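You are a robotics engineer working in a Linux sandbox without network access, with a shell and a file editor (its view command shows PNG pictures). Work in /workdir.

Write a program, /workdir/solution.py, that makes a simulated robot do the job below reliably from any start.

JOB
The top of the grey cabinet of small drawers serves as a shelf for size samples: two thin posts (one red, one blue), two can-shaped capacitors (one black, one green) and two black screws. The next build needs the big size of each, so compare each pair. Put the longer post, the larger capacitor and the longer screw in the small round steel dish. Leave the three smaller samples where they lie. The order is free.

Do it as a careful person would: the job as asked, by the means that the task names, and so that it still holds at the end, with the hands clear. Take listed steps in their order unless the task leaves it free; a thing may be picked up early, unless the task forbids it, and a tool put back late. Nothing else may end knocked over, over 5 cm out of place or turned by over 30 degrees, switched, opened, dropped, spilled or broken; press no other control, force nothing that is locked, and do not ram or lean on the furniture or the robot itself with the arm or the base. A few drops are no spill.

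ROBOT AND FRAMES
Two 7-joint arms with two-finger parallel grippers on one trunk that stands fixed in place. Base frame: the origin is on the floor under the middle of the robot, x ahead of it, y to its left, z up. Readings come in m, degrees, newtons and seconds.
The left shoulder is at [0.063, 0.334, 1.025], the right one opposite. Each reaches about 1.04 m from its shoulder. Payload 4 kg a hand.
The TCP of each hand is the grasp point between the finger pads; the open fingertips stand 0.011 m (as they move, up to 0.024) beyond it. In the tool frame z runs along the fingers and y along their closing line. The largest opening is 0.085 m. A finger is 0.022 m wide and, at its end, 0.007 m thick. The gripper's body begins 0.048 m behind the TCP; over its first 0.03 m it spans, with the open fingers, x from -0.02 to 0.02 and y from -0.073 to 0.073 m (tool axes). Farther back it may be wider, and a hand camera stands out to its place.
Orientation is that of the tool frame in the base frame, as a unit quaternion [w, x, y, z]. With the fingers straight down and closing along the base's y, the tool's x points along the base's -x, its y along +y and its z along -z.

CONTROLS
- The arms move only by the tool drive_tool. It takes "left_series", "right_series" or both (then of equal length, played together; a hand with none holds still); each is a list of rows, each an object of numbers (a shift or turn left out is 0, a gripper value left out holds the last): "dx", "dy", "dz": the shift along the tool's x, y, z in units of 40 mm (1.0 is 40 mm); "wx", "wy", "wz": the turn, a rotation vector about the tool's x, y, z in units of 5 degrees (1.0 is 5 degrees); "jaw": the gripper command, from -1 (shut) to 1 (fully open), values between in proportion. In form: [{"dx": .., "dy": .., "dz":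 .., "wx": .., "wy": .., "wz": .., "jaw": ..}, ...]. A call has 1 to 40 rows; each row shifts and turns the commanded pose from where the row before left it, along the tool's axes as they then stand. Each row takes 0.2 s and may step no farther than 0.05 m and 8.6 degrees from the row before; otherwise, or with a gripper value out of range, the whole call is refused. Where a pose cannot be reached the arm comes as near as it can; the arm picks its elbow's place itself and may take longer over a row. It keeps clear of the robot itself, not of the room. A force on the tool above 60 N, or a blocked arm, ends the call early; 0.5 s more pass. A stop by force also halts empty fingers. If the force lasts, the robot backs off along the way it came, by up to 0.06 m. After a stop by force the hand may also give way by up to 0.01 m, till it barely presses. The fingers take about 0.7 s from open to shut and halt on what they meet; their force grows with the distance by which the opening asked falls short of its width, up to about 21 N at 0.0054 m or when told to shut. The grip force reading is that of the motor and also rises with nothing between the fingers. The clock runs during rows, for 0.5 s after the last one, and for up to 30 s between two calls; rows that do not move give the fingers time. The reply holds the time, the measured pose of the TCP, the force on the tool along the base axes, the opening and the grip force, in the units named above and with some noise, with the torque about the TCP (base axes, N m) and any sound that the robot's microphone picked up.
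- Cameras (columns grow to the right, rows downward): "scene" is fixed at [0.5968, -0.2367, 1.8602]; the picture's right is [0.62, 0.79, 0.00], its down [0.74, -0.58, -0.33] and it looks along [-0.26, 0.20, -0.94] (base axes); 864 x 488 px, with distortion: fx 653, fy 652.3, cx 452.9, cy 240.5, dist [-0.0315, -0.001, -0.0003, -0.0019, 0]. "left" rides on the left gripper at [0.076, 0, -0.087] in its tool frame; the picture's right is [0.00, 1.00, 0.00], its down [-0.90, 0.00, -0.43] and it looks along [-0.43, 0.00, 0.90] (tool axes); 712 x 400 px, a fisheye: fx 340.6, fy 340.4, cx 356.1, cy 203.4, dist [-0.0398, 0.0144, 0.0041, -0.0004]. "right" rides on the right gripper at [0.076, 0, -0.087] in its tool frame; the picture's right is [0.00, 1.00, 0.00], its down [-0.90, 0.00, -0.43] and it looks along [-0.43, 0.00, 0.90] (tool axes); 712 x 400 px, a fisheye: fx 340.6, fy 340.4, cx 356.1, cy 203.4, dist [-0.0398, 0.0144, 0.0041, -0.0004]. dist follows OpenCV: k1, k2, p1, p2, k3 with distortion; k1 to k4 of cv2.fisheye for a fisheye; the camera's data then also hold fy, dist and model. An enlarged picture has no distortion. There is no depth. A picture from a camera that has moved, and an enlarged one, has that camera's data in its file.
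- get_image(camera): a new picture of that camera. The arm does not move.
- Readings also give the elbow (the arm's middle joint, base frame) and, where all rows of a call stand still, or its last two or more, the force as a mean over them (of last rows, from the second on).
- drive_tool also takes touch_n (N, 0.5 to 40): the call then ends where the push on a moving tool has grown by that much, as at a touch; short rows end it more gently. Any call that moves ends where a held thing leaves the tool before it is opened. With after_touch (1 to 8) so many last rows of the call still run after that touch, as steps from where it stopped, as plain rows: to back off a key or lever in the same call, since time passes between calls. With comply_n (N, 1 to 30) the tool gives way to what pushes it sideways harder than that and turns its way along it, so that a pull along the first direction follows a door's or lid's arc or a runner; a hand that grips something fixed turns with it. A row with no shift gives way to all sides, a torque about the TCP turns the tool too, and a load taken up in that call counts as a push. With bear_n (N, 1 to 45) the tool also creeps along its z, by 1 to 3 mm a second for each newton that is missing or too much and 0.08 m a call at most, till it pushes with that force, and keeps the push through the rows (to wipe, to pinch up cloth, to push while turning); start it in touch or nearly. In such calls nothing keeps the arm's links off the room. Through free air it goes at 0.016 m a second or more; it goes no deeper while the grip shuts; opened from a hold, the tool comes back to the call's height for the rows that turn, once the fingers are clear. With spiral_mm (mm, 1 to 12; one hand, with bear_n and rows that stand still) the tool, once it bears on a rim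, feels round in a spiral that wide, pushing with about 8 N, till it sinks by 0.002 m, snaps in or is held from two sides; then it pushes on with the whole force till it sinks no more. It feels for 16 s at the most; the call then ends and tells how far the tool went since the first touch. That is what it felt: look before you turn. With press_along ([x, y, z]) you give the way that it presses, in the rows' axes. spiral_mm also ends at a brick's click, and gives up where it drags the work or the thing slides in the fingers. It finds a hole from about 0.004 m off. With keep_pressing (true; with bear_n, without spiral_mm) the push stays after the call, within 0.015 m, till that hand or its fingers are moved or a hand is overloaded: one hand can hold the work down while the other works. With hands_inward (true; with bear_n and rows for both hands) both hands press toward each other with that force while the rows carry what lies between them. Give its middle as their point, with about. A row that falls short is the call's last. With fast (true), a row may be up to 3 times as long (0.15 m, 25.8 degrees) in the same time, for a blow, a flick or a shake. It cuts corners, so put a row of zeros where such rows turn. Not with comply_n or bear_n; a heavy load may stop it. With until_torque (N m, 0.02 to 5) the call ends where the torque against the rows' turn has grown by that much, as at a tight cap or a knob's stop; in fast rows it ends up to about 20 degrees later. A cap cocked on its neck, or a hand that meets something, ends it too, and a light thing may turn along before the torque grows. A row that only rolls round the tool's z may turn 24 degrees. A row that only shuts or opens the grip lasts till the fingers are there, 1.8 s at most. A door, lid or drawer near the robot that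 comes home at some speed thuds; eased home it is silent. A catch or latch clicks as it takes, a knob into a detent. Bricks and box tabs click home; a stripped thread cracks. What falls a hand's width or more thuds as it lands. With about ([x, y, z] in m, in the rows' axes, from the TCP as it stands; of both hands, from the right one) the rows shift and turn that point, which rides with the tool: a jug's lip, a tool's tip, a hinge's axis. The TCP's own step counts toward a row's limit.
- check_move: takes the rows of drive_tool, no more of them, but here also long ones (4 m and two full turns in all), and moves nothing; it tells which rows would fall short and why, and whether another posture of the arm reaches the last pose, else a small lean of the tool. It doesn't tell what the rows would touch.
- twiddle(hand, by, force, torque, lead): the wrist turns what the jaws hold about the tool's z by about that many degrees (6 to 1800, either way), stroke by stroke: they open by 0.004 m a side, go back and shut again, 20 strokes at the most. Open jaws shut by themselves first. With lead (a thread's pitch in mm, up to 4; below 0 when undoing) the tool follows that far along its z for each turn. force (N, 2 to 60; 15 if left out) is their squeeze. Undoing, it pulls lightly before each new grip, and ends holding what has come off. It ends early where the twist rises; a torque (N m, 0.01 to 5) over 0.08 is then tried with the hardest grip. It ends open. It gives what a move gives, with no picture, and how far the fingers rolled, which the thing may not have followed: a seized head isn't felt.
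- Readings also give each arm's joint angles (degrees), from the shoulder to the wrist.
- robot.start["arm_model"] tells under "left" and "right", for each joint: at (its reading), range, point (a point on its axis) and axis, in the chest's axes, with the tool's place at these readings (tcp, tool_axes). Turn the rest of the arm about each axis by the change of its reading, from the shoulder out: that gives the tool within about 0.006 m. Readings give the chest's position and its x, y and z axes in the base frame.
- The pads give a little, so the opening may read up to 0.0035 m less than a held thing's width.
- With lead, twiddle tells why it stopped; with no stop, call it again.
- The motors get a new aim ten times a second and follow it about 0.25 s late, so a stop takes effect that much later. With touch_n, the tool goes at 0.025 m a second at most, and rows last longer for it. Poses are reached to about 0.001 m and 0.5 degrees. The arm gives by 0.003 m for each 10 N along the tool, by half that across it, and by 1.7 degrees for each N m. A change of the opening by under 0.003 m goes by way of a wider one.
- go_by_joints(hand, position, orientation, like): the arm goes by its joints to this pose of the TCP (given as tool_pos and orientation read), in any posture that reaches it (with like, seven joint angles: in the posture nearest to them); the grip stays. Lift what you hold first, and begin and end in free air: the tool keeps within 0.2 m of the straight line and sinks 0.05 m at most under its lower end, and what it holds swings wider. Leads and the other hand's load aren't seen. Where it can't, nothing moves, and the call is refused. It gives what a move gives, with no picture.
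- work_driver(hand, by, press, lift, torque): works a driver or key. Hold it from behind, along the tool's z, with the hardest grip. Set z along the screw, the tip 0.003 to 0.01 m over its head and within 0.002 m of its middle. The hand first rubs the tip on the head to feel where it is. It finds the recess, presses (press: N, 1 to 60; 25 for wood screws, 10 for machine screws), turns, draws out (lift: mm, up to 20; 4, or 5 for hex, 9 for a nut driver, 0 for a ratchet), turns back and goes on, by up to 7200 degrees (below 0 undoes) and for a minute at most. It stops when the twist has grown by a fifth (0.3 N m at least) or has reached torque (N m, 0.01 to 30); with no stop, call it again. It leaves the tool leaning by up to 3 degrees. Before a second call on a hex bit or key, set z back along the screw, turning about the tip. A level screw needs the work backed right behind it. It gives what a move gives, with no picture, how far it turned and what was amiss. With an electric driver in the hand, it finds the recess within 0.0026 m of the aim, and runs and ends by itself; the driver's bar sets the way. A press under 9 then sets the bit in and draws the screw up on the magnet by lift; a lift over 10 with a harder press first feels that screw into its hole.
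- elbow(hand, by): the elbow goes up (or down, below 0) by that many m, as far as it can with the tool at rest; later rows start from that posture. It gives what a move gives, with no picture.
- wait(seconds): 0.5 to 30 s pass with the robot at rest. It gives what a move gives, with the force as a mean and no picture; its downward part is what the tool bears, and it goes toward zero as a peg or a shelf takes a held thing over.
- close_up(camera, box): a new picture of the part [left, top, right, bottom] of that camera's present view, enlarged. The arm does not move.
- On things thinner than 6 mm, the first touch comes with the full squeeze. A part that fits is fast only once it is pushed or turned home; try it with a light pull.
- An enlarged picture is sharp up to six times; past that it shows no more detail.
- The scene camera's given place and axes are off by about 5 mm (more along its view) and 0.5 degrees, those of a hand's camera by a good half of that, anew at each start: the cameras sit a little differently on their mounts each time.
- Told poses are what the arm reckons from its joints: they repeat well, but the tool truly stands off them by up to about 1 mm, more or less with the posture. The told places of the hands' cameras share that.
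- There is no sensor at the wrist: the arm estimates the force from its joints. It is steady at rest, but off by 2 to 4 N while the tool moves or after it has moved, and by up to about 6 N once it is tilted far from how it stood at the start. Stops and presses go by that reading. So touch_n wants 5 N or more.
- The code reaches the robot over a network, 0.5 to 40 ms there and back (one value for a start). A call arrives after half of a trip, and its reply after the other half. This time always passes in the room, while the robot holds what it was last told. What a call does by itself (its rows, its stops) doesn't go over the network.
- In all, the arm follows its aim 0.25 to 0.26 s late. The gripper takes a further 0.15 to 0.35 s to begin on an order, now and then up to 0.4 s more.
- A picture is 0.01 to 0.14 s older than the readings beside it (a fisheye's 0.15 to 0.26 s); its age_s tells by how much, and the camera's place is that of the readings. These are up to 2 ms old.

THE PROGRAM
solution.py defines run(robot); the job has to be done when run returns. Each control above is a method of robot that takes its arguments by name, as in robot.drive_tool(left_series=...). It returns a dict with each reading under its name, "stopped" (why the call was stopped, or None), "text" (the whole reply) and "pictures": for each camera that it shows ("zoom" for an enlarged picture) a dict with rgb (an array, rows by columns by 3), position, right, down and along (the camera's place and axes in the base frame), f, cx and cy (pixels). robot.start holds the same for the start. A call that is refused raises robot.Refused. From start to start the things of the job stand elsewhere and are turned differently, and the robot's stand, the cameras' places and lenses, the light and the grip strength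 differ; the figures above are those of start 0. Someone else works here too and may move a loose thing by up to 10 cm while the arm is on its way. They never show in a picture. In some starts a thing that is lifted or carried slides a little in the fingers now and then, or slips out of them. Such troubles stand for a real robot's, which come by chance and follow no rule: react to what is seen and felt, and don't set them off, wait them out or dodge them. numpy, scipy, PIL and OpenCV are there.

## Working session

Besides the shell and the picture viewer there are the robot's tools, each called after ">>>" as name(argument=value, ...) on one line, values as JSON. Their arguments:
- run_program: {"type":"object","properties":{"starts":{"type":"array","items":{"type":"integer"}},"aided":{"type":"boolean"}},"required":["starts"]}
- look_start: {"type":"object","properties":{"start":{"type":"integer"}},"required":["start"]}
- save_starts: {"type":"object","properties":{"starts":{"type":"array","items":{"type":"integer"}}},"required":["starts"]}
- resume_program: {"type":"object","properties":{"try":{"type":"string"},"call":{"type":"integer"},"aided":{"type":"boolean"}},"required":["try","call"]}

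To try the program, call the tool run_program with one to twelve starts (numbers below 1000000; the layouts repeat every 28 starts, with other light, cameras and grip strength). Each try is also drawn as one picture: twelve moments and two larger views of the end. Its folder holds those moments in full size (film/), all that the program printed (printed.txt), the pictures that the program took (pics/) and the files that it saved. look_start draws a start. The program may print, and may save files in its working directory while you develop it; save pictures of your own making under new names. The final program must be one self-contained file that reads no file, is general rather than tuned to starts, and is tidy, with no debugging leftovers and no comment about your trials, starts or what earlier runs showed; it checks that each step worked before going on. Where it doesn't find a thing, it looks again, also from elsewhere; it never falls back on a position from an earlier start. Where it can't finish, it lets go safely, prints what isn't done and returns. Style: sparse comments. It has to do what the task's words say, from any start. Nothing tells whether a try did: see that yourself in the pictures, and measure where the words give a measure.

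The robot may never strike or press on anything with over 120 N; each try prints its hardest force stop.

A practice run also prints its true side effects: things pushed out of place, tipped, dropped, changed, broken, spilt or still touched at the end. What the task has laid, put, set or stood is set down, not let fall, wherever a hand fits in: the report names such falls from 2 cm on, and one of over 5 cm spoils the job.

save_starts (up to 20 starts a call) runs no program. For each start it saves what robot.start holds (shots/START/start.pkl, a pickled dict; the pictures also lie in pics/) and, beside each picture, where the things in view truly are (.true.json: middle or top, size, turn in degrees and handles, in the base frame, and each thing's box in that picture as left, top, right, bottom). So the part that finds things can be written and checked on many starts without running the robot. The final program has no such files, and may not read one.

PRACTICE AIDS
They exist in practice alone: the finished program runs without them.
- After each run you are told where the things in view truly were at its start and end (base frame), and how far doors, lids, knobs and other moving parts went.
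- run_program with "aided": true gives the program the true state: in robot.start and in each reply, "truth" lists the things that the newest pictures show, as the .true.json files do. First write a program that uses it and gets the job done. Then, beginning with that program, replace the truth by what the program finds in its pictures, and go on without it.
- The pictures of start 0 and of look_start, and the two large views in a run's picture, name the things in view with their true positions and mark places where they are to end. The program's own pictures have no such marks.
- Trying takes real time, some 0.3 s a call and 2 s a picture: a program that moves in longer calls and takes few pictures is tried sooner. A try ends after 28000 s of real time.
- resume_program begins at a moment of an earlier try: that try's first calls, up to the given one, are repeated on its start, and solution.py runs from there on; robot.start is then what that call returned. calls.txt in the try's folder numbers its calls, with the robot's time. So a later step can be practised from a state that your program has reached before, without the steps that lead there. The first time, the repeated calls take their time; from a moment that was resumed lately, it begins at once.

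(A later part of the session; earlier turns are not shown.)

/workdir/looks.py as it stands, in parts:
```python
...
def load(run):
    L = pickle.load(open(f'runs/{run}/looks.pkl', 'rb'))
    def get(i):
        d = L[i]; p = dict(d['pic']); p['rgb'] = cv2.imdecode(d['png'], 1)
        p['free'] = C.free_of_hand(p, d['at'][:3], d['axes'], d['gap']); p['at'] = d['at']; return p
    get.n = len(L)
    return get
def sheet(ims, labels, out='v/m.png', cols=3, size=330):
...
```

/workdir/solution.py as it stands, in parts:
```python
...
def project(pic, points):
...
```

View /tmp/sheet.png

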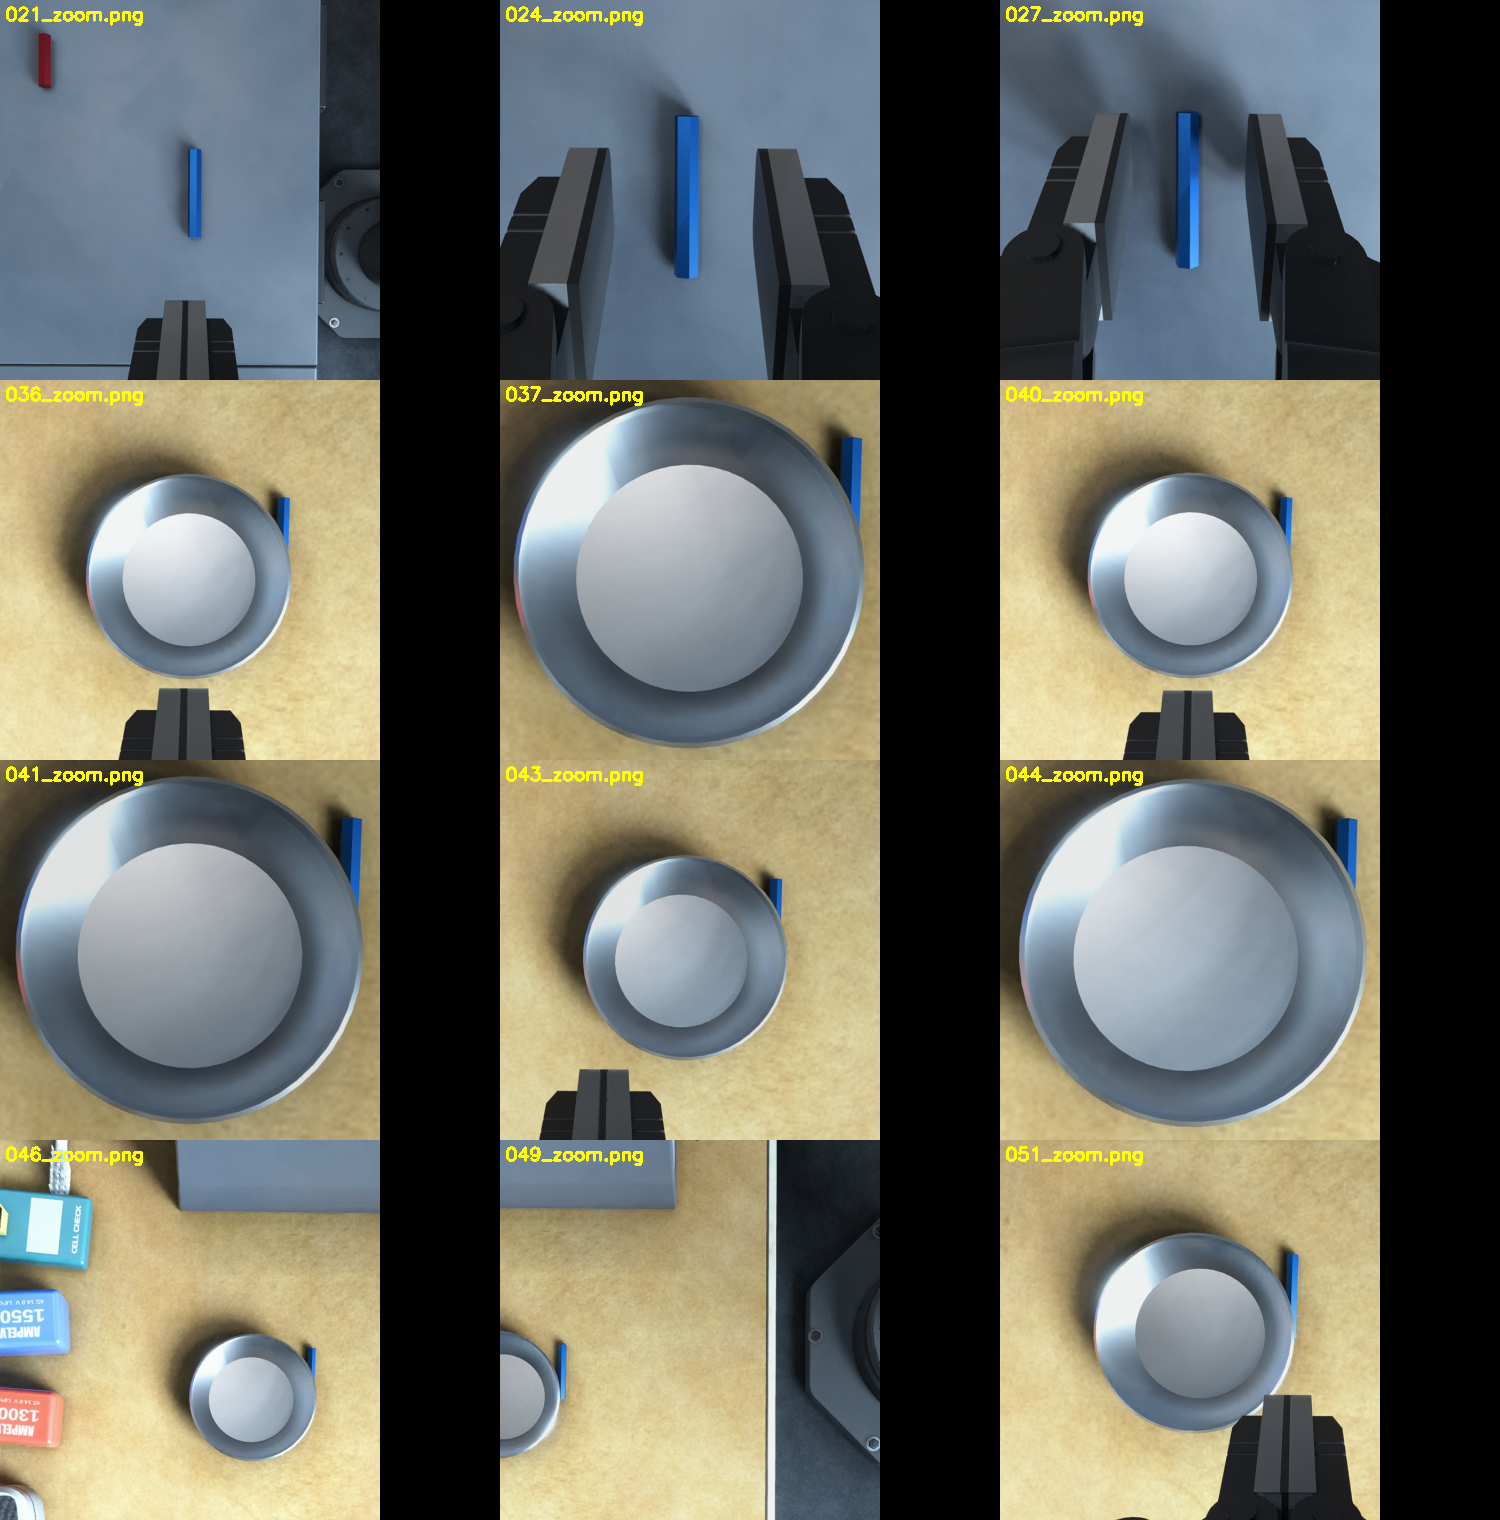

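```bash
cd /workdir; cat p1_head.py p2_vision.py
```

```text
"""Put the bigger sample of each pair from the cabinet's top into the steel dish."""
from contextlib import suppress
from dataclasses import dataclass
from functools import cached_property
from itertools import combinations, product

import cv2
import numpy as np
from scipy.spatial.transform import Rotation

TIP = 0.0244        # shut fingertips beyond the TCP
STROKE = 0.085
PAD = 0.011         # half the width of a finger
FINGER = 0.007      # its thickness at the end
UP = np.array([0.0, 0.0, 1.0])
# Body, wrist and camera as balls (x, y, z, radius) in the tool's axes, from the shut fingertips.
BALLS = np.array([[0, 0, -0.135, 0.042], [0, 0, -0.18, 0.048], [0, 0, -0.24, 0.05], [0, 0, -0.31, 0.065],
                  [0.072, -0.012, -0.128, 0.028], [0.072, 0.012, -0.128, 0.028]])
# In the order of work: how far from the dish's middle each is laid, so that the fingers fit beside the others.
LANES = {'post': -0.012, 'screw': 0.012, 'capacitor': 0.0}


class Trouble(Exception):
    pass


# ---------------------------------------------------------------- geometry

def heading(v):
    return np.degrees(np.arctan2(v[1], v[0]))


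def unit(deg):
    return np.array([np.cos(np.radians(deg)), np.sin(np.radians(deg))])


def basis(deg):
    return np.array([unit(deg), unit(deg + 90)])


def wrap(deg, span=360.0):
    return (deg + span / 2) % span - span / 2


def apart(a, b):
    return np.linalg.norm(np.asarray(a)[..., :2] - np.asarray(b)[..., :2], axis=-1)


def square(xy, z, half):
    return np.array([[xy[0] + i * half, xy[1] + j * half, z] for i, j in product((-1, 0, 1), repeat=2)])


def box_distance(points, low, high):
    out = np.maximum(low - points, points - high)
    return np.linalg.norm(np.maximum(out, 0), axis=-1) + np.minimum(out.max(-1), 0)


def vertices(box):
    return np.array(list(product(*box.T)))


def tilt(lean):
    return Rotation.from_rotvec(np.radians([-lean[1], lean[0], 0.0])).as_matrix()


def axes(pose):
    """A pose is: fingertip x, y, z, heading of the camera's side, lean of the wrist toward x and y."""
    c, s = unit(pose[3])
    return tilt(pose[4:]) @ np.array([[c, s, 0], [s, -c, 0], [0, 0, -1.0]])


def lowest(pose):
    """The middle of the pads' lowest edge."""
    x = axes(pose)[:, 0]
    return pose[:3] - np.sign(x[2]) * PAD * x


def shifted(pose, xy):
    return pose + [xy[0], xy[1], 0, 0, 0, 0]


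def raised(pose, dz):
    return pose + [0, 0, dz, 0, 0, 0]


def backed(pose, dz):
    """The pose drawn back along the fingers until it stands that much higher."""
    z = axes(pose)[:, 2]
    return pose + [*(dz * z / z[2]), 0, 0, 0]


def at_height(pose, z):
    return raised(pose, z - pose[2])


def shortfall(gap):
    """How far the fingertips fall back as they open."""
    return 0.057 - np.sqrt(0.057**2 - (gap / 2 - 0.005)**2)


def hand_boxes(gap, inner=None):
    """Pads, fingers and links as (low, high) from the shut fingertips; with inner, all they sweep in closing to it."""
    g, i = gap / 2, (gap if inner is None else inner) / 2
    right = np.array([((-PAD, i, -0.04), (PAD, g + FINGER, 0)),
                      ((-0.007, i, -0.04), (0.007, g + 0.0135, -0.003)),
                      ((-0.011, i, -0.06), (0.011, g + 0.02, -0.03)),
                      ((-0.014, i, -0.09), (0.014, g + 0.045, -0.045)),
                      ((-0.02, 0.002, -0.11), (0.02, 0.073, -0.065))]) - [0, 0, shortfall(gap)]
    return np.concatenate([right, np.sort(right * [1, -1, 1], axis=1)])


def hand_balls(pose, gap):
    """The whole hand as balls in the base frame: middles and radii."""
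    edges = [list(product(x, y, np.linspace(*z, 9))) for x, y, z in hand_boxes(gap).transpose(0, 2, 1)]
    points = np.concatenate([BALLS[:, :3], *edges])
    return pose[:3] + points @ axes(pose).T, np.pad(BALLS[:, 3], (0, len(points) - len(BALLS)))


@dataclass(eq=False)
class Sample:
    colour: str
    length: float
    width: float
    xy: np.ndarray
    angle: float
    place: str = 'shelf'
    name: str = 'sample'

    def __str__(self):
        return f'{self.colour} {1000 * self.length:.0f} x {1000 * self.width:.0f} mm'

    def spine(self):
        return self.xy + np.outer(np.linspace(-0.5, 0.5, 13) * (self.length - self.width / 2), unit(self.angle))

    def distance(self, xy):
        half = np.array([self.length, self.width]) / 2
        return box_distance((xy - self.xy) @ basis(self.angle).T, -half, half)


@dataclass
class Shelf:
    """The cabinet's top; its own axes run across and along it."""
    xy: np.ndarray
    half: np.ndarray
    angle: float
    z: float

    def local(self, xy):
        return (xy - self.xy) @ basis(self.angle).T

    def world(self, across, along):
        return self.xy + np.array([across, along]) @ basis(self.angle)

    def inset(self, xy):
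        return -box_distance(self.local(xy), -self.half, self.half)

    def distance(self, points, bench):
        p, half = np.column_stack([self.local(points[:, :2]), points[:, 2]]), self.half
        handles = box_distance(p, [-half[0] - 0.016, -half[1], bench + 0.03], [*half, self.z])
        return np.minimum(handles, box_distance(p, [*-half, 0.0], [*half, self.z]))


@dataclass
class Dish:
    xy: np.ndarray
    radius: float
    rim: float


@dataclass
class Grip:
    pose: np.ndarray
    lean: float
    width: float
    gap: float
    room: float = 0.0

    def lag(self, gap):
        """How much higher the fingertips stand at that opening than when shut."""
        return shortfall(gap) * np.cos(np.radians(self.lean))


@dataclass
class Load:
    """What a hand holds: the pose in which it was taken, and its middle in the tool's axes."""
    arm: object
    pose: np.ndarray
    middle: np.ndarray



# ---------------------------------------------------------------- vision

def project(pic, points):
    d = np.asarray(points, float) - pic['position']
    x, y, z = d @ pic['right'], d @ pic['down'], d @ pic['along']
    if pic.get('model') == 'fisheye':
        r = np.maximum(np.hypot(x, y), 1e-9)
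        t = np.arctan2(r, z)
        gain = t * np.polyval([*pic['dist'][::-1], 1], t * t) / r
        x, y = x * gain, y * gain
    else:
        x, y = x / np.maximum(z, 1e-4), y / np.maximum(z, 1e-4)
        if pic.get('model') == 'radial':
            k1, k2, p1, p2, k3 = pic['dist']
            q = np.minimum(x * x + y * y, 2.0)
            gain = np.polyval([k3, k2, k1, 1], q)
            x, y = (x * gain + 2 * p1 * x * y + p2 * (q + 2 * x * x),
                    y * gain + 2 * p2 * x * y + p1 * (q + 2 * y * y))
    return np.stack([pic['cx'] + pic['f'] * x, pic['cy'] + pic.get('fy', pic['f']) * y], -1) - 0.5


def resample(image, pixels, border=cv2.BORDER_REPLICATE):
    return cv2.remap(image, np.clip(pixels, -9, 9999).astype(np.float32), None, cv2.INTER_LINEAR, borderMode=border)


def ramp(x, low, high):
    return np.clip((x - low) / (high - low), 0, 1)


class TopView:
    """A picture laid out to scale on a level plane; columns run along x, rows along y."""

    def __init__(self, pic, xy, z, half, res):
        self.eye, self.z, self.res = pic['position'], z, res
        self.origin = np.asarray(xy[:2]) - half
        steps = np.arange(int(2 * half / res) + 1) * res
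        self.grid = self.origin + np.stack(np.meshgrid(steps, steps), -1)
        pixels = project(pic, np.dstack([self.grid, np.full(self.grid.shape[:2], z)]))
        self.rgb = resample(cv2.GaussianBlur(pic['rgb'], (0, 0), 0.7), pixels)
        free = pic.get('free', np.full(pic['rgb'].shape[:2], 255, np.uint8))
        self.seen = resample(free, pixels, cv2.BORDER_CONSTANT) > 250
        self.log = np.log(self.rgb.astype(np.float32) + 10)

    def disc(self, diameter):
        n = int(diameter / self.res) | 1
        return cv2.getStructuringElement(cv2.MORPH_ELLIPSE, (n, n))

    def square(self, side):
        return np.ones([int(side / self.res) | 1] * 2, np.uint8)

    def at(self, image, xy):
        return resample(image.astype(np.float32), (xy - self.origin) / self.res, cv2.BORDER_CONSTANT)

    def grid_at(self, z):
        """Where the pixels' rays cross another height."""
        return self.eye[:2] + (self.grid - self.eye[:2]) * (self.eye[2] - z) / (self.eye[2] - self.z)

    def ray(self, xy):
        d = np.append(xy, self.z) - self.eye
        return self.eye, d / np.linalg.norm(d)

    def wood(self):
        """How much each pixel looks like the bench, which is yellow or glares white, from 0 to 1."""
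        yellow = np.minimum(self.log[..., 0], self.log[..., 1] + 0.1) - self.log[..., 2]
        glare = cv2.morphologyEx(ramp(self.rgb[..., :2].min(-1), 215.0, 240.0), cv2.MORPH_OPEN, self.square(0.02))
        return ramp(cv2.GaussianBlur(yellow + 0.3 * glare, (0, 0), 1.0), -0.05, 0.35)

    @cached_property
    def tints(self):
        r, g, b = self.log.transpose(2, 0, 1)
        cast = cv2.morphologyEx(cv2.GaussianBlur(b - r, (0, 0), 1.5), cv2.MORPH_OPEN, self.square(0.014))
        vivid = ramp(np.ptp(self.rgb, axis=-1).astype(np.float32), 16, 32)
        return {'red': vivid * ramp(np.minimum(r - g - np.maximum(g - b, 0), r - b), 0.1, 0.35),
                'green': vivid * ramp(np.minimum(g - r - 0.15, g - b + 0.1), 0.08, 0.28),
                'blue': vivid * ramp(np.min([b - r - cast, b - r - 0.25, 1.5 * (b - g)], 0), 0.15, 0.4)}

    def evidence(self, colour, widest=0.008, contrast=0.2):
        """How much each pixel looks like a sample of that colour, from 0 to 1."""
        light = self.log.max(-1)
        if colour in self.tints:
            tint, smooth = self.tints[colour], cv2.GaussianBlur(light, (0, 0), 1.5)
            glint = ramp(light - cv2.morphologyEx(smooth, cv2.MORPH_OPEN, self.square(0.007)), 0.25, 0.5)
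            return np.maximum(tint, glint * cv2.dilate(tint, self.disc(0.005))) * self.seen
        light = light + np.maximum(self.log[..., 0] - self.log[..., 2], 0)   # shadows on wood stay yellow
        smooth = cv2.GaussianBlur(light, (0, 0), 1.5)
        tint = cv2.GaussianBlur(np.max(list(self.tints.values()), 0), (0, 0), 2.0)
        matt = cv2.morphologyEx(light, cv2.MORPH_OPEN, self.disc(0.0027))
        dark = (cv2.morphologyEx(smooth, cv2.MORPH_CLOSE, self.disc(widest)) - matt) * self.seen
        deepest = np.maximum(cv2.dilate(cv2.GaussianBlur(dark, (0, 0), 1.0), self.square(widest / 2)),
                             1.3 * cv2.dilate(tint, self.square(0.009)))
        darkest = ramp(dark / np.maximum(deepest, 0.1), 0.45, 0.7)
        return darkest * ramp(dark - contrast, 0, 0.2) * ramp(-tint, -0.4, -0.1)


def meet(ray_a, ray_b):
    """Where two rays come nearest, and by how much they miss."""
    (p, u), (q, v) = ray_a, ray_b
    s, t = np.linalg.lstsq(np.column_stack([u, -v]), q - p, rcond=None)[0]
    a, b = p + s * u, q + t * v
    return (a + b) / 2, np.linalg.norm(a - b) if min(s, t) > 0 and u @ v < 0.99 else np.inf


def blobs(view, mask, colour):
    count, labels, stats, _ = cv2.connectedComponentsWithStats(mask.astype(np.uint8))
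    for k in range(1, count):
        if 1.5e-5 < stats[k, cv2.CC_STAT_AREA] * view.res**2 < 1e-3:
            points = view.grid[labels == k]
            angle = heading(np.linalg.eigh(np.cov(points.T))[1][:, 1])
            low, high = np.percentile(points @ basis(angle).T, [0.5, 99.5], axis=0)
            length = high[0] - low[0] + view.res
            yield Sample(colour, length, len(points) * view.res**2 / length, (low + high) / 2 @ basis(angle), angle)


def coloured_on_grey(view):
    for colour in ('red', 'green', 'blue'):
        for s in blobs(view, view.evidence(colour) > 0.4, colour):
            ring = s.xy + (s.length / 2 + 0.008) * unit(np.arange(0, 360, 10)).T[None]
            around = view.at(view.log, ring)[0]
            around = around[view.at(view.seen, ring)[0] > 0.9]
            if s.length < 0.06 and len(around) > 18:
                middle = np.median(around, 0)
                if -0.15 < middle[2] - middle[0] < 0.7 and np.mean(np.abs(around - middle).max(1) < 0.2) > 0.7:
                    yield s


def locate_samples(pics, bench):
    """A point among the coloured samples, by crossing the views; None if no two agree."""
    views = [TopView(pic, (0.55, 0.0), bench + 0.25, 0.6, 0.0012) for pic in pics]
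    rays = [(s.colour, view.ray(s.xy)) for view in views for s in coloured_on_grey(view)]
    found = [meet(a, b) for (c, a), (d, b) in combinations(rays, 2) if c == d]
    found = [p for p, miss in found if miss < 0.025 and p[2] > bench + 0.08]
    groups = [[q for q in found if abs(q[2] - p[2]) < 0.025 and apart(p, q) < 0.35] for p in found]
    return np.median(max(groups, key=len), 0) if groups else None


def outline(pic, seed, z):
    """The rectangle of the even surface round the seed; None if its four sides do not show."""
    view = TopView(pic, seed, z, 0.36, 0.001)
    even = np.log(cv2.medianBlur(view.rgb, 35).astype(np.float32) + 10)
    ways, radii = unit(np.arange(0, 360, 0.5)).T, np.arange(0.02, 0.36, 0.001)
    fan = seed[:2] + ways[:, None] * radii[:, None]
    rays = view.at(even, fan)
    jump = np.abs(rays[:, 4:] - rays[:, :-4]).max(-1)
    first = np.minimum((jump > 0.09).argmax(1), jump.shape[1] - 8)
    hit = first + np.array([row[k:k + 8].argmax() for row, k in zip(jump, first)]) + 2
    points = (ways * radii[hit, None])[(first > 0) & (view.at(view.seen, fan)[np.arange(len(hit)), hit + 1] > 0.9)]
    fits = []
    for angle in np.arange(-45, 45, 0.5):
        sides, counts = [], []
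        for d in (points @ np.vstack([basis(angle), -basis(angle)]).T).T:
            votes = np.convolve(np.histogram(d, 360, (0, 0.36))[0], [1, 2, 2, 2, 1], 'same') / 2
            sides.append((votes.argmax() + 0.5) / 1000)
            counts.append(votes.max())
        fits.append((sum(counts), min(counts), angle, np.array(sides)))
    _, weakest, angle, sides = max(fits, key=lambda fit: fit[0])
    half = (sides[:2] + sides[2:]) / 2
    if weakest < 12 or not 0.04 < half[0] < half[1]:
        return None
    return Shelf(seed[:2] + (sides[:2] - sides[2:]) / 2 @ basis(angle), half, angle, z)


def measure_pairs(view, shelf, bridge):
    """The posts, screws and capacitors, each pair as (smaller, bigger); None unless all six show."""
    found, free = {}, shelf.inset(view.grid) > 0.009
    for colour, least in (('red', 0.4), ('green', 0.4), ('blue', 0.4), ('black', 0.5)):
        mask = (view.evidence(colour, 0.016) > least) & free
        mask = cv2.morphologyEx(mask.astype(np.uint8), cv2.MORPH_CLOSE, view.disc(bridge))
        found[colour] = [s for s in blobs(view, mask, colour) if s.width > 0.002 and s.length > 0.006]
        for s in found[colour]:
            free &= s.distance(view.grid) > 0.004
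    shadows = [s for s in found['black'] if any(c.distance(s.xy) < 0.009 for c in found['green'])]
    for colour, count in (('red', 1), ('green', 1), ('blue', 1), ('black', 3)):
        if len(found[colour]) > count:
            found[colour] = [s for s in found[colour] if s not in shadows and shelf.inset(s.xy) > 0.016]
        if len(found[colour]) != count:
            return None
    black = sorted(found['black'], key=lambda s: s.width)
    if black[2].width < 1.4 * black[1].width:
        return None
    pairs = {'post': found['red'] + found['blue'], 'screw': black[:2], 'capacitor': black[2:] + found['green']}
    return {name: sorted(pair, key=lambda s: s.length * (s.width**2 if name == 'capacitor' else 1))
            for name, pair in pairs.items()}


def find_sample(view, sample, allowed, contrast=0.2):
    """Middle and angle of a bar of the sample's colour and size; None if there is none."""
    mark = (view.evidence(sample.colour, sample.width + 0.006, contrast) * allowed).astype(np.float32)
    half = np.array([sample.length, sample.width]) / 2
    n = int((half[0] + 0.006) / view.res)
    cells = np.stack(np.meshgrid(*[np.arange(-n, n + 1) * view.res] * 2), -1)
    angles, scores = np.arange(0, 180, 7.5), []
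    for angle in angles:
        out = box_distance(cells @ basis(angle).T, -half, half)
        body, ring = out < 0, (out > 0.001) & (out < 0.004)
        scores.append(cv2.filter2D(mark, -1, body / body.sum() - ring / ring.sum()))
    score, best = np.max(scores, 0), np.argmax(scores, 0)
    for _ in range(8):
        peak = np.unravel_index(score.argmax(), score.shape)
        if score[peak] < 0.4:
            break
        for bridge in (0.004, 0.001, 0.016):
            fit = fit_bar(view, mark, view.grid[peak], angles[best[peak]], half, bridge)
            if fit:
                return fit
        score[apart(view.grid, view.grid[peak]) < half[0]] = 0
    return find_can(view, sample, allowed) if sample.name == 'capacitor' and sample.colour in view.tints else None


def find_can(view, sample, allowed):
    """A patch of the sample's colour and size, which may be no more than a ring if the can stands on its end."""
    mask = (view.tints[sample.colour] * view.seen > 0.15).astype(np.uint8)
    for s in blobs(view, cv2.morphologyEx(mask, cv2.MORPH_CLOSE, view.disc(sample.width + 0.002)), sample.colour):
        ends = s.xy + np.outer((-1, 0, 1), unit(s.angle)) * (s.length / 2 + 0.001)
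        if (0.7 < s.width / sample.width < 1.3 and 0.9 * sample.width < s.length < 1.3 * sample.length
                and view.at(view.seen, ends[None]).min() > 0.5 and view.at(allowed, ends[None])[0, 1] > 0.5):
            return s.xy, s.angle if s.length > 0.9 * sample.length else sample.angle
    return None


def fit_bar(view, mark, xy, angle, half, bridge):
    """The bar's middle and angle if it has the right length, with breaks as long as the bridge filled in."""
    u = np.arange(-half[0] - 0.012, half[0] + 0.012, 0.00025)
    v = np.arange(-half[1] - 0.0015, half[1] + 0.0016, 0.00025)
    cells = np.stack(np.meshgrid(u, v), -1)
    for _ in range(3):
        patch = view.at(mark, xy + cells @ basis(angle))
        solid = (patch.sum(0) * 0.00025 > 0.6 * half[1]).astype(np.uint8)[None]
        solid = cv2.morphologyEx(solid, cv2.MORPH_CLOSE, np.ones((1, int(bridge / 0.00025) | 1)))
        runs = cv2.connectedComponents(solid)[1][0]
        if not runs.any():
            return None
        run = runs == np.bincount(runs)[1:].argmax() + 1
        if run.sum() < 12:
            return None
        weight = patch[:, run].sum(0) + 1e-6
        slope, offset = np.polyfit(u[run], v @ patch[:, run] / weight, 1, w=np.sqrt(weight))
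        middle = u[run].mean()
        xy = xy + np.array([middle, offset + slope * middle]) @ basis(angle)
        angle += np.degrees(np.arctan(slope))
    length, slant = np.ptp(u[run]), apart(xy, view.eye) / (view.eye[2] - view.z)
    ends = xy + np.outer((-1, 1), unit(angle)) * (length / 2 + 0.002)
    shown = view.at(view.seen, ends[None])[0] > 0.5
    lack, slack = 2 * half[0] - length, 0.0025 + 0.25 * half[0] + slant * half[1]
    if shown.all():
        return (xy, angle) if abs(lack) < slack else None
    if shown.any() and -slack < lack < 0.8 * half[0]:
        return xy + unit(angle) * max(lack, 0) * (shown[0] - 0.5), angle
    return None


def find_circles(view, radii, count=1):
    """Round, colourless things on the wooden bench, as (middle, radius, share of the rim that fits)."""
    wood = view.wood()
    skip = max(1, int(0.002 / view.res))
    grid, coarse, seen = (a[::skip, ::skip].astype(np.float32) for a in (view.grid, wood, view.seen))
    n = int((max(radii) + 0.006) / (skip * view.res))
    r = np.hypot(*np.meshgrid(*[np.arange(-n, n + 1) * skip * view.res] * 2))

    def mean(ring):
        share, total = (cv2.filter2D(a, -1, ring / ring.sum(), borderType=cv2.BORDER_CONSTANT)
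                        for a in (seen, coarse * seen))
        return total / np.maximum(share, 0.05), share

    scores = []
    for radius in radii:
        (outer, share), (inner, _) = mean(np.abs(r - radius - 0.004) < 0.002), mean(np.abs(r - radius + 0.005) < 0.003)
        scores.append((outer - inner) * ramp(share, 0.15, 0.3))
    score, best = np.max(scores, 0), np.argmax(scores, 0)
    found = []
    for _ in range(count + 3):
        peak = np.unravel_index(score.argmax(), score.shape)
        if score[peak] < 0.35 or len(found) == count:
            break
        found += fit_circle(view, wood, grid[peak], radii[best[peak]])
        score[apart(grid, grid[peak]) < max(radii)] = 0
    return found


def fit_circle(view, wood, xy, radius):
    ways, steps = unit(np.arange(0, 360, 3)).T, np.arange(-0.007, 0.007, 0.00025)
    fan = xy + ways[:, None] * (radius + steps)[:, None]
    whole = view.at(view.seen, fan).min(1) > 0.9
    rise = np.maximum(np.diff(view.at(wood, fan)), 0)
    edge = whole & (rise.sum(1) > 0.35)
    if edge.sum() < 30:
        return []
    points = xy + ways[edge] * (radius + rise[edge]**2 @ steps[1:] / (rise[edge]**2).sum(1))[:, None]
    for scale in (0.003, 0.002, 0.001, 0.001, 0.001, 0.001):
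        d = apart(points, xy)
        weight = 1 / (1 + ((d - radius) / scale)**2)
        slopes = np.column_stack([(points - xy) / d[:, None], np.ones(len(d))])
        step = np.linalg.lstsq(slopes * weight[:, None], (d - radius) * weight, rcond=None)[0]
        xy, radius = xy + step[:2], radius + step[2]
    share = np.sum(np.abs(apart(points, xy) - radius) < 0.0007 + view.res) / whole.sum()
    return [(xy, radius, share)] if share > 0.5 else []


def locate_dish(views):
    """The dish, by crossing the views; None if no two agree."""
    sightings = [(view.ray(xy), radius / (view.eye[2] - view.z), share) for view in views
                 for xy, radius, share in find_circles(view, np.arange(0.03, 0.052, 0.003), 3) if share > 0.57]
    found = []
    for (a, size_a, share_a), (b, size_b, share_b) in combinations(sightings, 2):
        point, miss = meet(a, b)
        radii = size_a * (a[0][2] - point[2]), size_b * (b[0][2] - point[2])
        if miss < 0.03 and abs(radii[0] - radii[1]) < 0.004 and abs(point[2] - views[0].z) < 0.15:
            found.append((share_a + share_b - 10 * miss, Dish(point[:2], np.mean(radii), point[2])))
    return max(found, key=lambda f: f[0])[1] if found else None


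def fingertip_offset(pic, tip, tool):
    """Where the shut fingertips show less where they should, in the tool's axes; None if unclear."""
    res, middle, half, seam = 0.0001, 220, 57, 7
    steps = np.arange(-middle, middle) * res
    face = tip + PAD * tool[:, 0] + steps[None, :, None] * tool[:, 1] + steps[:, None, None] * tool[:, 2]
    light = np.log(resample(cv2.GaussianBlur(pic['rgb'], (0, 0), 1.2), project(pic, face)).astype(np.float32) + 10)
    across, along = (cv2.Sobel(light, cv2.CV_32F, *order) / 8 for order in ((1, 0), (0, 1)))
    sides = cv2.blur(np.minimum(np.abs(cv2.blur(across, (1, 30))).max(-1), 0.03), (5, 100))
    end = cv2.blur(np.minimum(np.abs(cv2.blur(along, (30, 1))).max(-1), 0.03), (2 * half, 5))
    at = middle + np.arange(-105, 106)
    scores = end[np.ix_(at, at)] + sum(sides[np.ix_(at - 55, at + y)] for y in (-half, -seam, seam, half)) / 2
    row, column = np.unravel_index(scores.argmax(), scores.shape)
    offset = np.array([0, steps[at[column]], steps[at[row]]])
    sight = tool.T @ (face[middle, middle] - pic['position'])
    return offset - sight * (offset @ sight) / (sight @ sight) if scores.max() > 0.025 else None


def free_of_hand(pic, tip, tool, gap):
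    free = np.full(pic['rgb'].shape[:2], 255, np.uint8)
    for box in hand_boxes(gap):
        pixels = project(pic, tip + vertices(box + [[-0.001], [0.001]]) @ tool.T)
        cv2.fillConvexPoly(free, cv2.convexHull(np.clip(pixels, -9999, 9999).astype(np.int32)), 0)
    return free
```

```bash
cd /workdir; python3 - <<'E'
import json,glob,sys,cv2,numpy as np
sys.path.insert(0,'.')
import solution as S
d='runs/027_start65'
P=np.array([0.485,-0.02,0.753]); ims=[]
for f in sorted(glob.glob(d+'/pics/*.json')):
    j=json.load(open(f)); pic={k:(np.array(v) if isinstance(v,list) else v) for k,v in j.items()}
    im=cv2.imread(f[:-5]+'.png'); u=S.project(pic,P)
    if 0<u[0]<im.shape[1] and 0<u[1]<im.shape[0] and pic['position'][0]<0.49 and len(ims)<12:
        r=int(0.06*pic['f']/np.linalg.norm(P-pic['position']))
        c=cv2.getRectSubPix(im,(2*r,2*r),tuple(map(float,u))); c=cv2.resize(c,(330,330),interpolation=cv2.INTER_CUBIC)
        cv2.putText(c,f.split('/')[-1][:8]+str(np.round(pic['position'],2)),(3,16),0,0.5,(0,255,255),1); ims.append(c)
while len(ims)%4: ims.append(np.zeros_like(ims[0]))
cv2.imwrite('/tmp/sheet.png',np.vstack([np.hstack(ims[i:i+4]) for i in range(0,len(ims),4)]))
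E
head -24 runs/027_start65/calls.txt | tr '\n' ';'
```

```text
1 9.0 s drive_tool;2 15.6 s drive_tool;3 15.6 s close_up;4 15.7 s close_up;5 17.5 s drive_tool;6 17.6 s close_up;7 20.9 s drive_tool;8 21.0 s close_up;9 26.4 s drive_tool;10 31.2 s drive_tool;11 31.2 s close_up;12 31.3 s close_up;13 33.6 s drive_tool;14 33.7 s close_up;15 37.6 s drive_tool;16 37.6 s close_up;17 40.1 s drive_tool;18 40.1 s close_up;19 42.9 s drive_tool;20 43.0 s close_up;21 45.6 s drive_tool;22 45.7 s close_up;23 50.0 s drive_tool;24 50.0 s close_up;
```

View /tmp/sheet.png

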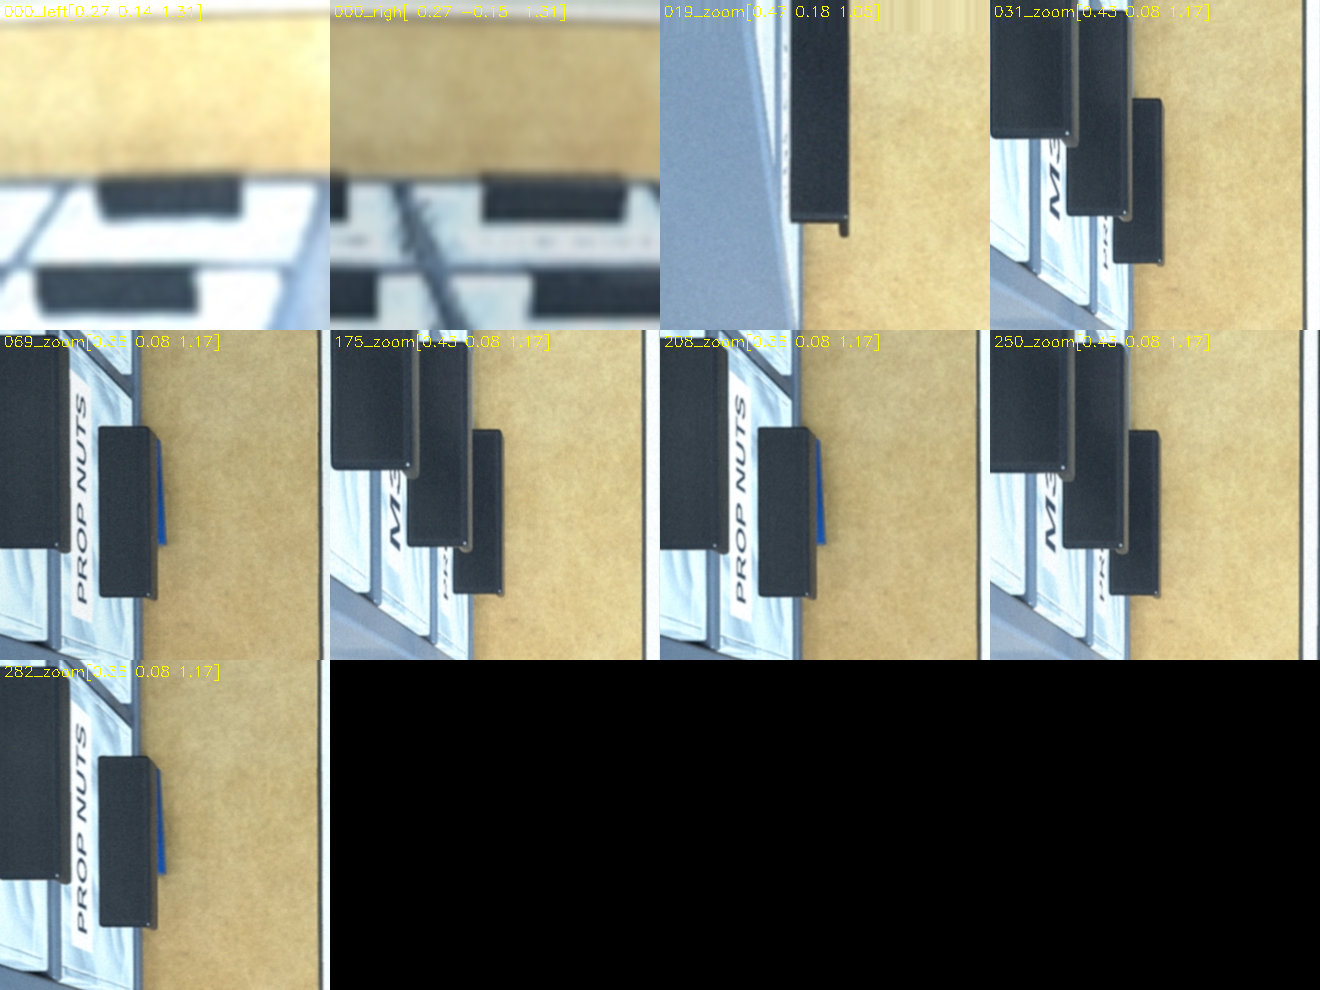

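```bash
cd /workdir; cat moves.py; python3 moves.py 2>&1 | tail -30; cat drop_tail.py; cat build.sh; cat dev_tail.py
```

```text
import re, glob, os, numpy as np, sys
n=0
for d in sorted(glob.glob('runs/0*_start*')):
    if not os.path.exists(d+'/log.txt') or d[5:8] < (sys.argv[1] if len(sys.argv)>1 else '0'): continue
    L=open(d+'/log.txt').read().split('\n'); sv=[l for l in L if l.startswith('survey_shelf') and 'True' in l]
    if not sv: continue
    n+=1
    c=np.array(eval(re.search(r'xy=array\((\[.*?\])',sv[0])[1]))
    S=[np.array(eval(xy)) for _,xy in re.findall(r'([a-z]+)(\[[^\]]*\])[\d.]+x',sv[0])]
    home=dict(post=S[1],screw=S[3],capacitor=S[5]); done=set()
    for l in L:
        m=re.match(r'pick <(\w+).*-> True',l)
        if m: done.add(m[1])
        m=re.match(r'(?:search|plan) \[(?:\w+ )?<(\w+) (\w+) (\[.*?\]) (-?\d+)>',l)
        if m and m[1] not in done and 'RAISED' not in l:
            p=np.array(eval(m[3]))
            if np.linalg.norm(p-home[m[1]])>0.012:
                print(d[5:],m[1],m[2],'shift',np.round(p-home[m[1]],3),'%.3f'%np.linalg.norm(p-home[m[1]]),'local',np.round(p-c,3),m[4]); done.add(m[1])
print(n,'tries')
015_start37 post bench shift [-0.071 -0.032] 0.078 local [-0.1   0.09] 90
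017_start36 post shelf shift [ 0.084 -0.002] 0.084 local [0.058 0.12 ] 90
018_start10 capacitor shelf shift [-0.018  0.079] 0.081 local [-0.046  0.11 ] -90
019_start10 post bench shift [0.112 0.064] 0.129 local [0.084 0.186] 79
019_start17 screw shelf shift [ 0.007 -0.074] 0.074 local [-0.022 -0.148] -89
019_start17 capacitor shelf shift [-0.01   0.013] 0.017 local [-0.039  0.043] 87
019_start23 post shelf shift [ 0.084 -0.001] 0.084 local [0.057 0.121] -90
021_start43 post shelf shift [ 0.06  -0.001] 0.060 local [0.031 0.121] -90
021_start44 post shelf shift [0.041 0.   ] 0.041 local [0.012 0.123] 90
021_start44 screw shelf shift [0.001 0.016] 0.016 local [-0.028 -0.057] 88
021_start47 screw shelf shift [0.013 0.058] 0.059 local [-0.016 -0.011] 86
021_start49 capacitor shelf shift [ 0.064 -0.025] 0.068 local [0.035 0.005] 6
022_start9 capacitor shelf shift [-0.015  0.09 ] 0.091 local [-0.043  0.123] -89
42 tries


# practice only: drop the wanted samples on awkward places, then let the job go on
import os as _os
_gb = Job.get_bearings
def _bearings(self):
    _gb(self)
    rng, arm, shelf = np.random.default_rng(int.from_bytes(_os.urandom(4), 'little')), self.main, self.shelf
    for s, zone in zip(self.wanted, rng.permutation(ZONES)):
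        if zone == 'none': continue
        for _ in range(4):
            view = self.inspect(arm, s) or self.search(s)
            grip = self.plan(arm, s, self.obstacles(s, view))
            if self.pick(arm, s, grip, True): break
        yaw = -90
        if zone == 'front':
            xy = shelf.world(-shelf.half[0] - rng.uniform(0.024, 0.045), rng.uniform(-0.15, 0.15))
        elif zone == 'wall':
            xy, yaw = self.beyond(rng.uniform(-0.06, 0.06), rng.uniform(0.02, 0.05)), rng.uniform(-130, 30)
        elif zone == 'dish':
            xy, yaw = self.dish.xy + unit(rng.uniform(0, 360)) * rng.uniform(0.055, 0.075), rng.uniform(-130, 30)
        else:
            xy, yaw = self.beyond(rng.uniform(-0.1, 0.1), rng.uniform(0.06, 0.25)), rng.uniform(-130, 30)
        self.travel(arm, arm.stance(xy, shelf.z + 0.03, yaw, 25))
        arm.move(gap=0.03); self.load = None
        _LOG.append(f'DROP {s.name} {zone} {_f(xy)} {yaw:.0f}'); print(_LOG[-1])
    return self.wanted
Job.get_bearings = _bearings
#!/bin/sh
cd /workdir
cat p1_head.py p2_vision.py p3_arm.py p4_job.py > clean.py
if [ "$1" = final ]; then cp clean.py solution.py; else cat clean.py dev_tail.py > solution.py; fi
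python3 -c "import solution" && wc -l clean.py


import pickle as _pk, time as _tm, traceback as _tb
_LOG, _DATA, _T = [], [], {}
def _f(x):
    if isinstance(x, np.ndarray): return str(np.round(x, 4).tolist()) if x.size < 8 else 'arr'
    if isinstance(x, (float, np.floating)): return '%.4f' % x
    if isinstance(x, Sample): return f'<{x.name} {x.place} {_f(x.xy)} {wrap(x.angle, 180):.0f}>'
    if isinstance(x, Arm): return x.side
    if isinstance(x, Grip): return f'<grip {_f(x.pose)} w{x.width:.4f} gap{x.gap:.4f} room{x.room:.4f}>'
    if isinstance(x, TopView): return 'view'
    if isinstance(x, (list, tuple)): return '[' + ' '.join(map(_f, x)) + ']'
    return str(x)[:150]
def _wrap(cls, name, after=None):
    f = getattr(cls, name)
    def g(self, *a, **k):
        try:
            r = f(self, *a, **k)
        except Exception as e:
            _LOG.append(f'{name} {_f(a)} RAISED {e!r}'); raise
        _LOG.append(after(self, a, k, r) if after else f'{name} {_f(a)} -> {_f(r)}')
        return r
    setattr(cls, name, g)
_read = Arm.read
def _rd(self, reply):
    self.reply = reply; _read(self, reply)
Arm.read = _rd
def _mv(s, a, k, r):
    e = np.round((s.at - a[-1]) * [1e3, 1e3, 1e3, 1, 1, 1], 1).tolist() if a else ''
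    R = s.reply; snd = [l[:200] for l in R['text'].split('\n') if any(w in l for w in ('sound', 'heard', 'short', 'reach', 'limit'))]
    return f"  {s.side[0]} t{R['time_s']} at {np.round(s.at, 3).tolist()} err {e} gap {s.gap} F {R[s.side + '_force']} {'J%s ' % np.round(R[s.side + '_joint angles']).astype(int).tolist() if s.tangled else ''}{(r or '')[:90]} {snd or ''}"
_wrap(Arm, 'move', _mv)
def _lk(s, a, k, r):
    _DATA.append(dict(pic={q: v for q, v in r.items() if q not in ('rgb', 'free')}, at=s.at, axes=s.axes, gap=s.gap, side=s.side,
                      png=cv2.imencode('.png', r['rgb'])[1]))
    return f'  look #{len(_DATA) - 1}'
_wrap(Arm, 'look', _lk)
_wrap(Job, 'survey_shelf', lambda s, a, k, r: f'survey_shelf {_f(a)} {r} {s.shelf} ' + ' '.join(f'{x.colour}{_f(x.xy)}{x.length:.4f}x{x.width:.4f}' for x in s.samples))
_wrap(Job, 'survey_dish', lambda s, a, k, r: f'survey_dish {r} {s.dish} offsets {s.main.offset} {s.helper.offset}')
_wrap(Job, 'see_dish', lambda s, a, k, r: f'see_dish {r} {_f(s.dish.xy)}')
_wrap(Job, 'pick', lambda s, a, k, r: f'pick {_f(a[1])} -> {r} felt ' + str({q: round(float(v), 4) for q, v in s.felt.items()}))
for _n in ('sight', 'search', 'plan', 'put_in_dish', 'bring_nearer', 'note_slip', 'fetch', 'missing', 'find_dish', 'over_dish', 'withdraw'):
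    _wrap(Job, _n)
_run = run
def run(robot):
    t = _tm.process_time()
    try:
        _run(robot)
    except Exception:
        print(_tb.format_exc()[-600:])
    finally:
        _LOG.append('cpu %.0f' % (_tm.process_time() - t))
        open('log.txt', 'w').write('\n'.join(_LOG) + '\n')
        _pk.dump(_DATA, open('looks.pkl', 'wb'))
```

```bash
cd /workdir; for d in 017_start36 021_start43 021_start44 019_start23 019_start10 015_start37; do echo "== $d"; awk '/^survey_dish/{f=1} f&&n<9&&!/look #/{print substr($0,1,210); n++}' runs/$d/log.txt | tail -n +2 | head -7; done
```

```text
== 017_start36
  l t35.4 at [0.495, 0.018, 1.106, -89.502, -0.19, 24.925] err [-0.5, -0.2, -0.0, -0.0, 0.0, -0.1] gap 0.0 F [-0.9, -1.1, -2.1]  
sight [left <post shelf [0.49, -0.0297] 90> shelf [0.4958, -0.0272] 0.0700] -> view
plan [left <post shelf [0.49, -0.0297] 90> arr] -> <grip [0.49, -0.0377, 1.0609, -90.2666, 0.1163, 24.9997] w0.0064 gap0.0264 room0.0040>
  l t38.2 at [0.49, -0.034, 1.086, -90.415, 0.254, 24.986] err [0.2, -0.4, 0.3, -0.1, 0.1, -0.0] gap 0.026 F [-1.1, -2.3, -1.2]  
sight [left <post shelf [0.49, -0.0297] 90> shelf [0.49, -0.0297] 0.0400] -> None
  l t40.2 at [0.49, -0.023, 1.111, -90.415, 0.254, 24.986] err [0.1, 0.2, -0.4, 0.0, 0.0, 0.0] gap 0.026 F [0.8, -1.4, -1.9]  
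pick <post shelf [0.49, -0.0297] 90> -> False felt {}
== 021_start43
  l t36.2 at [0.54, 0.016, 1.097, -89.502, -0.271, 24.81] err [-0.0, -1.5, -0.5, -0.0, -0.1, -0.2] gap 0.0 F [0.6, 1.0, 1.2]  
sight [left <post shelf [0.5407, -0.0301] -90> shelf [0.5406, -0.0278] 0.0700] -> view
plan [left <post shelf [0.5407, -0.0301] -90> arr] -> <grip [0.5407, -0.0381, 1.052, -89.8834, -0.0509, 24.9999] w0.0056 gap0.0256 room0.0040>
  l t39.0 at [0.541, -0.034, 1.077, -89.917, -0.018, 24.987] err [-0.2, 0.0, -0.2, -0.0, 0.0, -0.0] gap 0.026 F [-0.1, 0.7, 1.4]  
sight [left <post shelf [0.5407, -0.0301] -90> shelf [0.5407, -0.0301] 0.0400] -> None
  l t40.9 at [0.541, -0.022, 1.102, -89.917, -0.018, 24.987] err [0.2, 1.0, 0.2, 0.0, 0.0, 0.0] gap 0.026 F [0.9, 1.5, 0.2]  
pick <post shelf [0.5407, -0.0301] -90> -> False felt {}
== 021_start44
  l t37.6 at [0.54, 0.018, 1.1, -90.083, 0.1, 25.418] err [-1.1, 1.0, 1.9, -0.1, 0.1, 0.4] gap 0.0 F [0.8, 1.6, 0.4]  
sight [left <post shelf [0.5408, -0.0288] 90> shelf [0.5411, -0.0285] 0.0700] -> view
plan [left <post shelf [0.5408, -0.0288] 90> arr] -> <grip [0.5408, -0.0369, 1.0524, -90.0282, 0.0123, 25.0] w0.0057 gap0.0257 room0.0040>
  l t40.3 at [0.541, -0.033, 1.078, -90.083, 0.181, 24.987] err [0.5, -0.4, 0.5, -0.1, 0.2, -0.0] gap 0.0259 F [-0.5, 1.0, -1.0]  
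sight [left <post shelf [0.5408, -0.0288] 90> shelf [0.5408, -0.0288] 0.0400] -> None
  l t42.3 at [0.541, -0.022, 1.102, -90.083, 0.018, 24.987] err [-0.5, 0.4, -0.7, -0.0, -0.2, 0.0] gap 0.0259 F [-0.3, -0.1, -0.8]  
pick <post shelf [0.5408, -0.0288] 90> -> False felt {}
== 019_start23
  l t35.7 at [0.494, 0.018, 1.102, -90.083, -0.064, 24.908] err [0.3, -0.3, -0.1, -0.1, -0.1, -0.1] gap 0.0 F [-1.4, 1.0, -0.6]  
sight [left <post shelf [0.4904, -0.0287] 90> shelf [0.4936, -0.0272] 0.0700] -> view
plan [left <post shelf [0.4904, -0.0287] 90> arr] -> <grip [0.4904, -0.0367, 1.0568, -90.0413, 0.018, 25.0] w0.0061 gap0.0261 room0.0040>
  l t38.7 at [0.49, -0.032, 1.082, -90.0, 0.082, 25.242] err [-0.1, 0.4, 0.2, 0.0, 0.1, 0.2] gap 0.0259 F [0.4, 0.0, -0.5]  
sight [left <post shelf [0.4904, -0.0287] 90> shelf [0.4904, -0.0287] 0.0400] -> None
  l t40.6 at [0.491, -0.022, 1.107, -90.0, 0.082, 25.242] err [0.6, -0.6, 0.0, 0.0, 0.0, 0.0] gap 0.0259 F [0.0, -1.5, -1.0]  
pick <post shelf [0.4904, -0.0287] 90> -> False felt {}
== 019_start10
  l t35.9 at [0.442, 0.017, 1.099, -90.083, 0.181, 24.987] err [-0.2, -0.6, -1.0, -0.1, 0.2, -0.0] gap 0.0 F [-1.1, -2.3, 0.3]  
sight [left <post shelf [0.4394, -0.031] 90> shelf [0.4426, -0.0272] 0.0700] -> view
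plan [left <post shelf [0.4394, -0.031] 90> arr] -> <grip [0.4393, -0.0391, 1.0545, -90.1621, 0.0707, 24.9999] w0.0062 gap0.0262 room0.0040>
  l t38.6 at [0.439, -0.035, 1.079, -90.249, 0.218, 24.987] err [0.1, -0.3, 0.0, -0.1, 0.1, -0.0] gap 0.026 F [-0.3, -2.4, -2.3]  
sight [left <post shelf [0.4394, -0.031] 90> shelf [0.4394, -0.031] 0.0400] -> None
  l t40.6 at [0.439, -0.024, 1.105, -90.166, 0.036, 25.005] err [-0.4, 0.7, 0.1, 0.1, -0.2, 0.0] gap 0.026 F [-0.3, -3.7, -0.2]  ['heard: thud']
pick <post shelf [0.4394, -0.031] 90> -> False felt {}
== 015_start37
  l t36.8 at [0.541, 0.015, 1.095, -89.917, -0.263, 24.908] err [0.2, -1.0, -1.0, 0.1, -0.3, -0.1] gap 0.0 F [0.6, -0.1, 1.3]  ['heard: thud']
sight [left <post shelf [0.5408, -0.0292] -90> shelf [0.5408, -0.0292] 0.0700] -> None
  l t39.3 at [0.57, 0.072, 1.151, -90.249, 0.218, 24.987] err [0.2, 0.2, 0.0, -0.2, 0.2, -0.0] gap 0.0 F [1.6, -0.5, 1.0]  
sight [left <post shelf [0.5408, -0.0292] -90> shelf [0.5697, -0.0328] 0.1150] -> None
  l t42.1 at [0.57, -0.046, 1.151, -89.668, 0.091, 24.812] err [0.0, 0.0, 0.5, 0.3, 0.1, -0.2] gap 0.0 F [-0.4, 0.1, 0.8]  
sight [left <post shelf [0.5408, -0.0292] -90> shelf [0.5697, -0.1513] 0.1150] -> None
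  l t45.0 at [0.569, -0.164, 1.152, -90.255, -0.004, 35.128] err [-0.3, -0.4, -0.3, -0.3, -0.0, 0.1] gap 0.0 F [0.5, -0.1, 0.8]  
```

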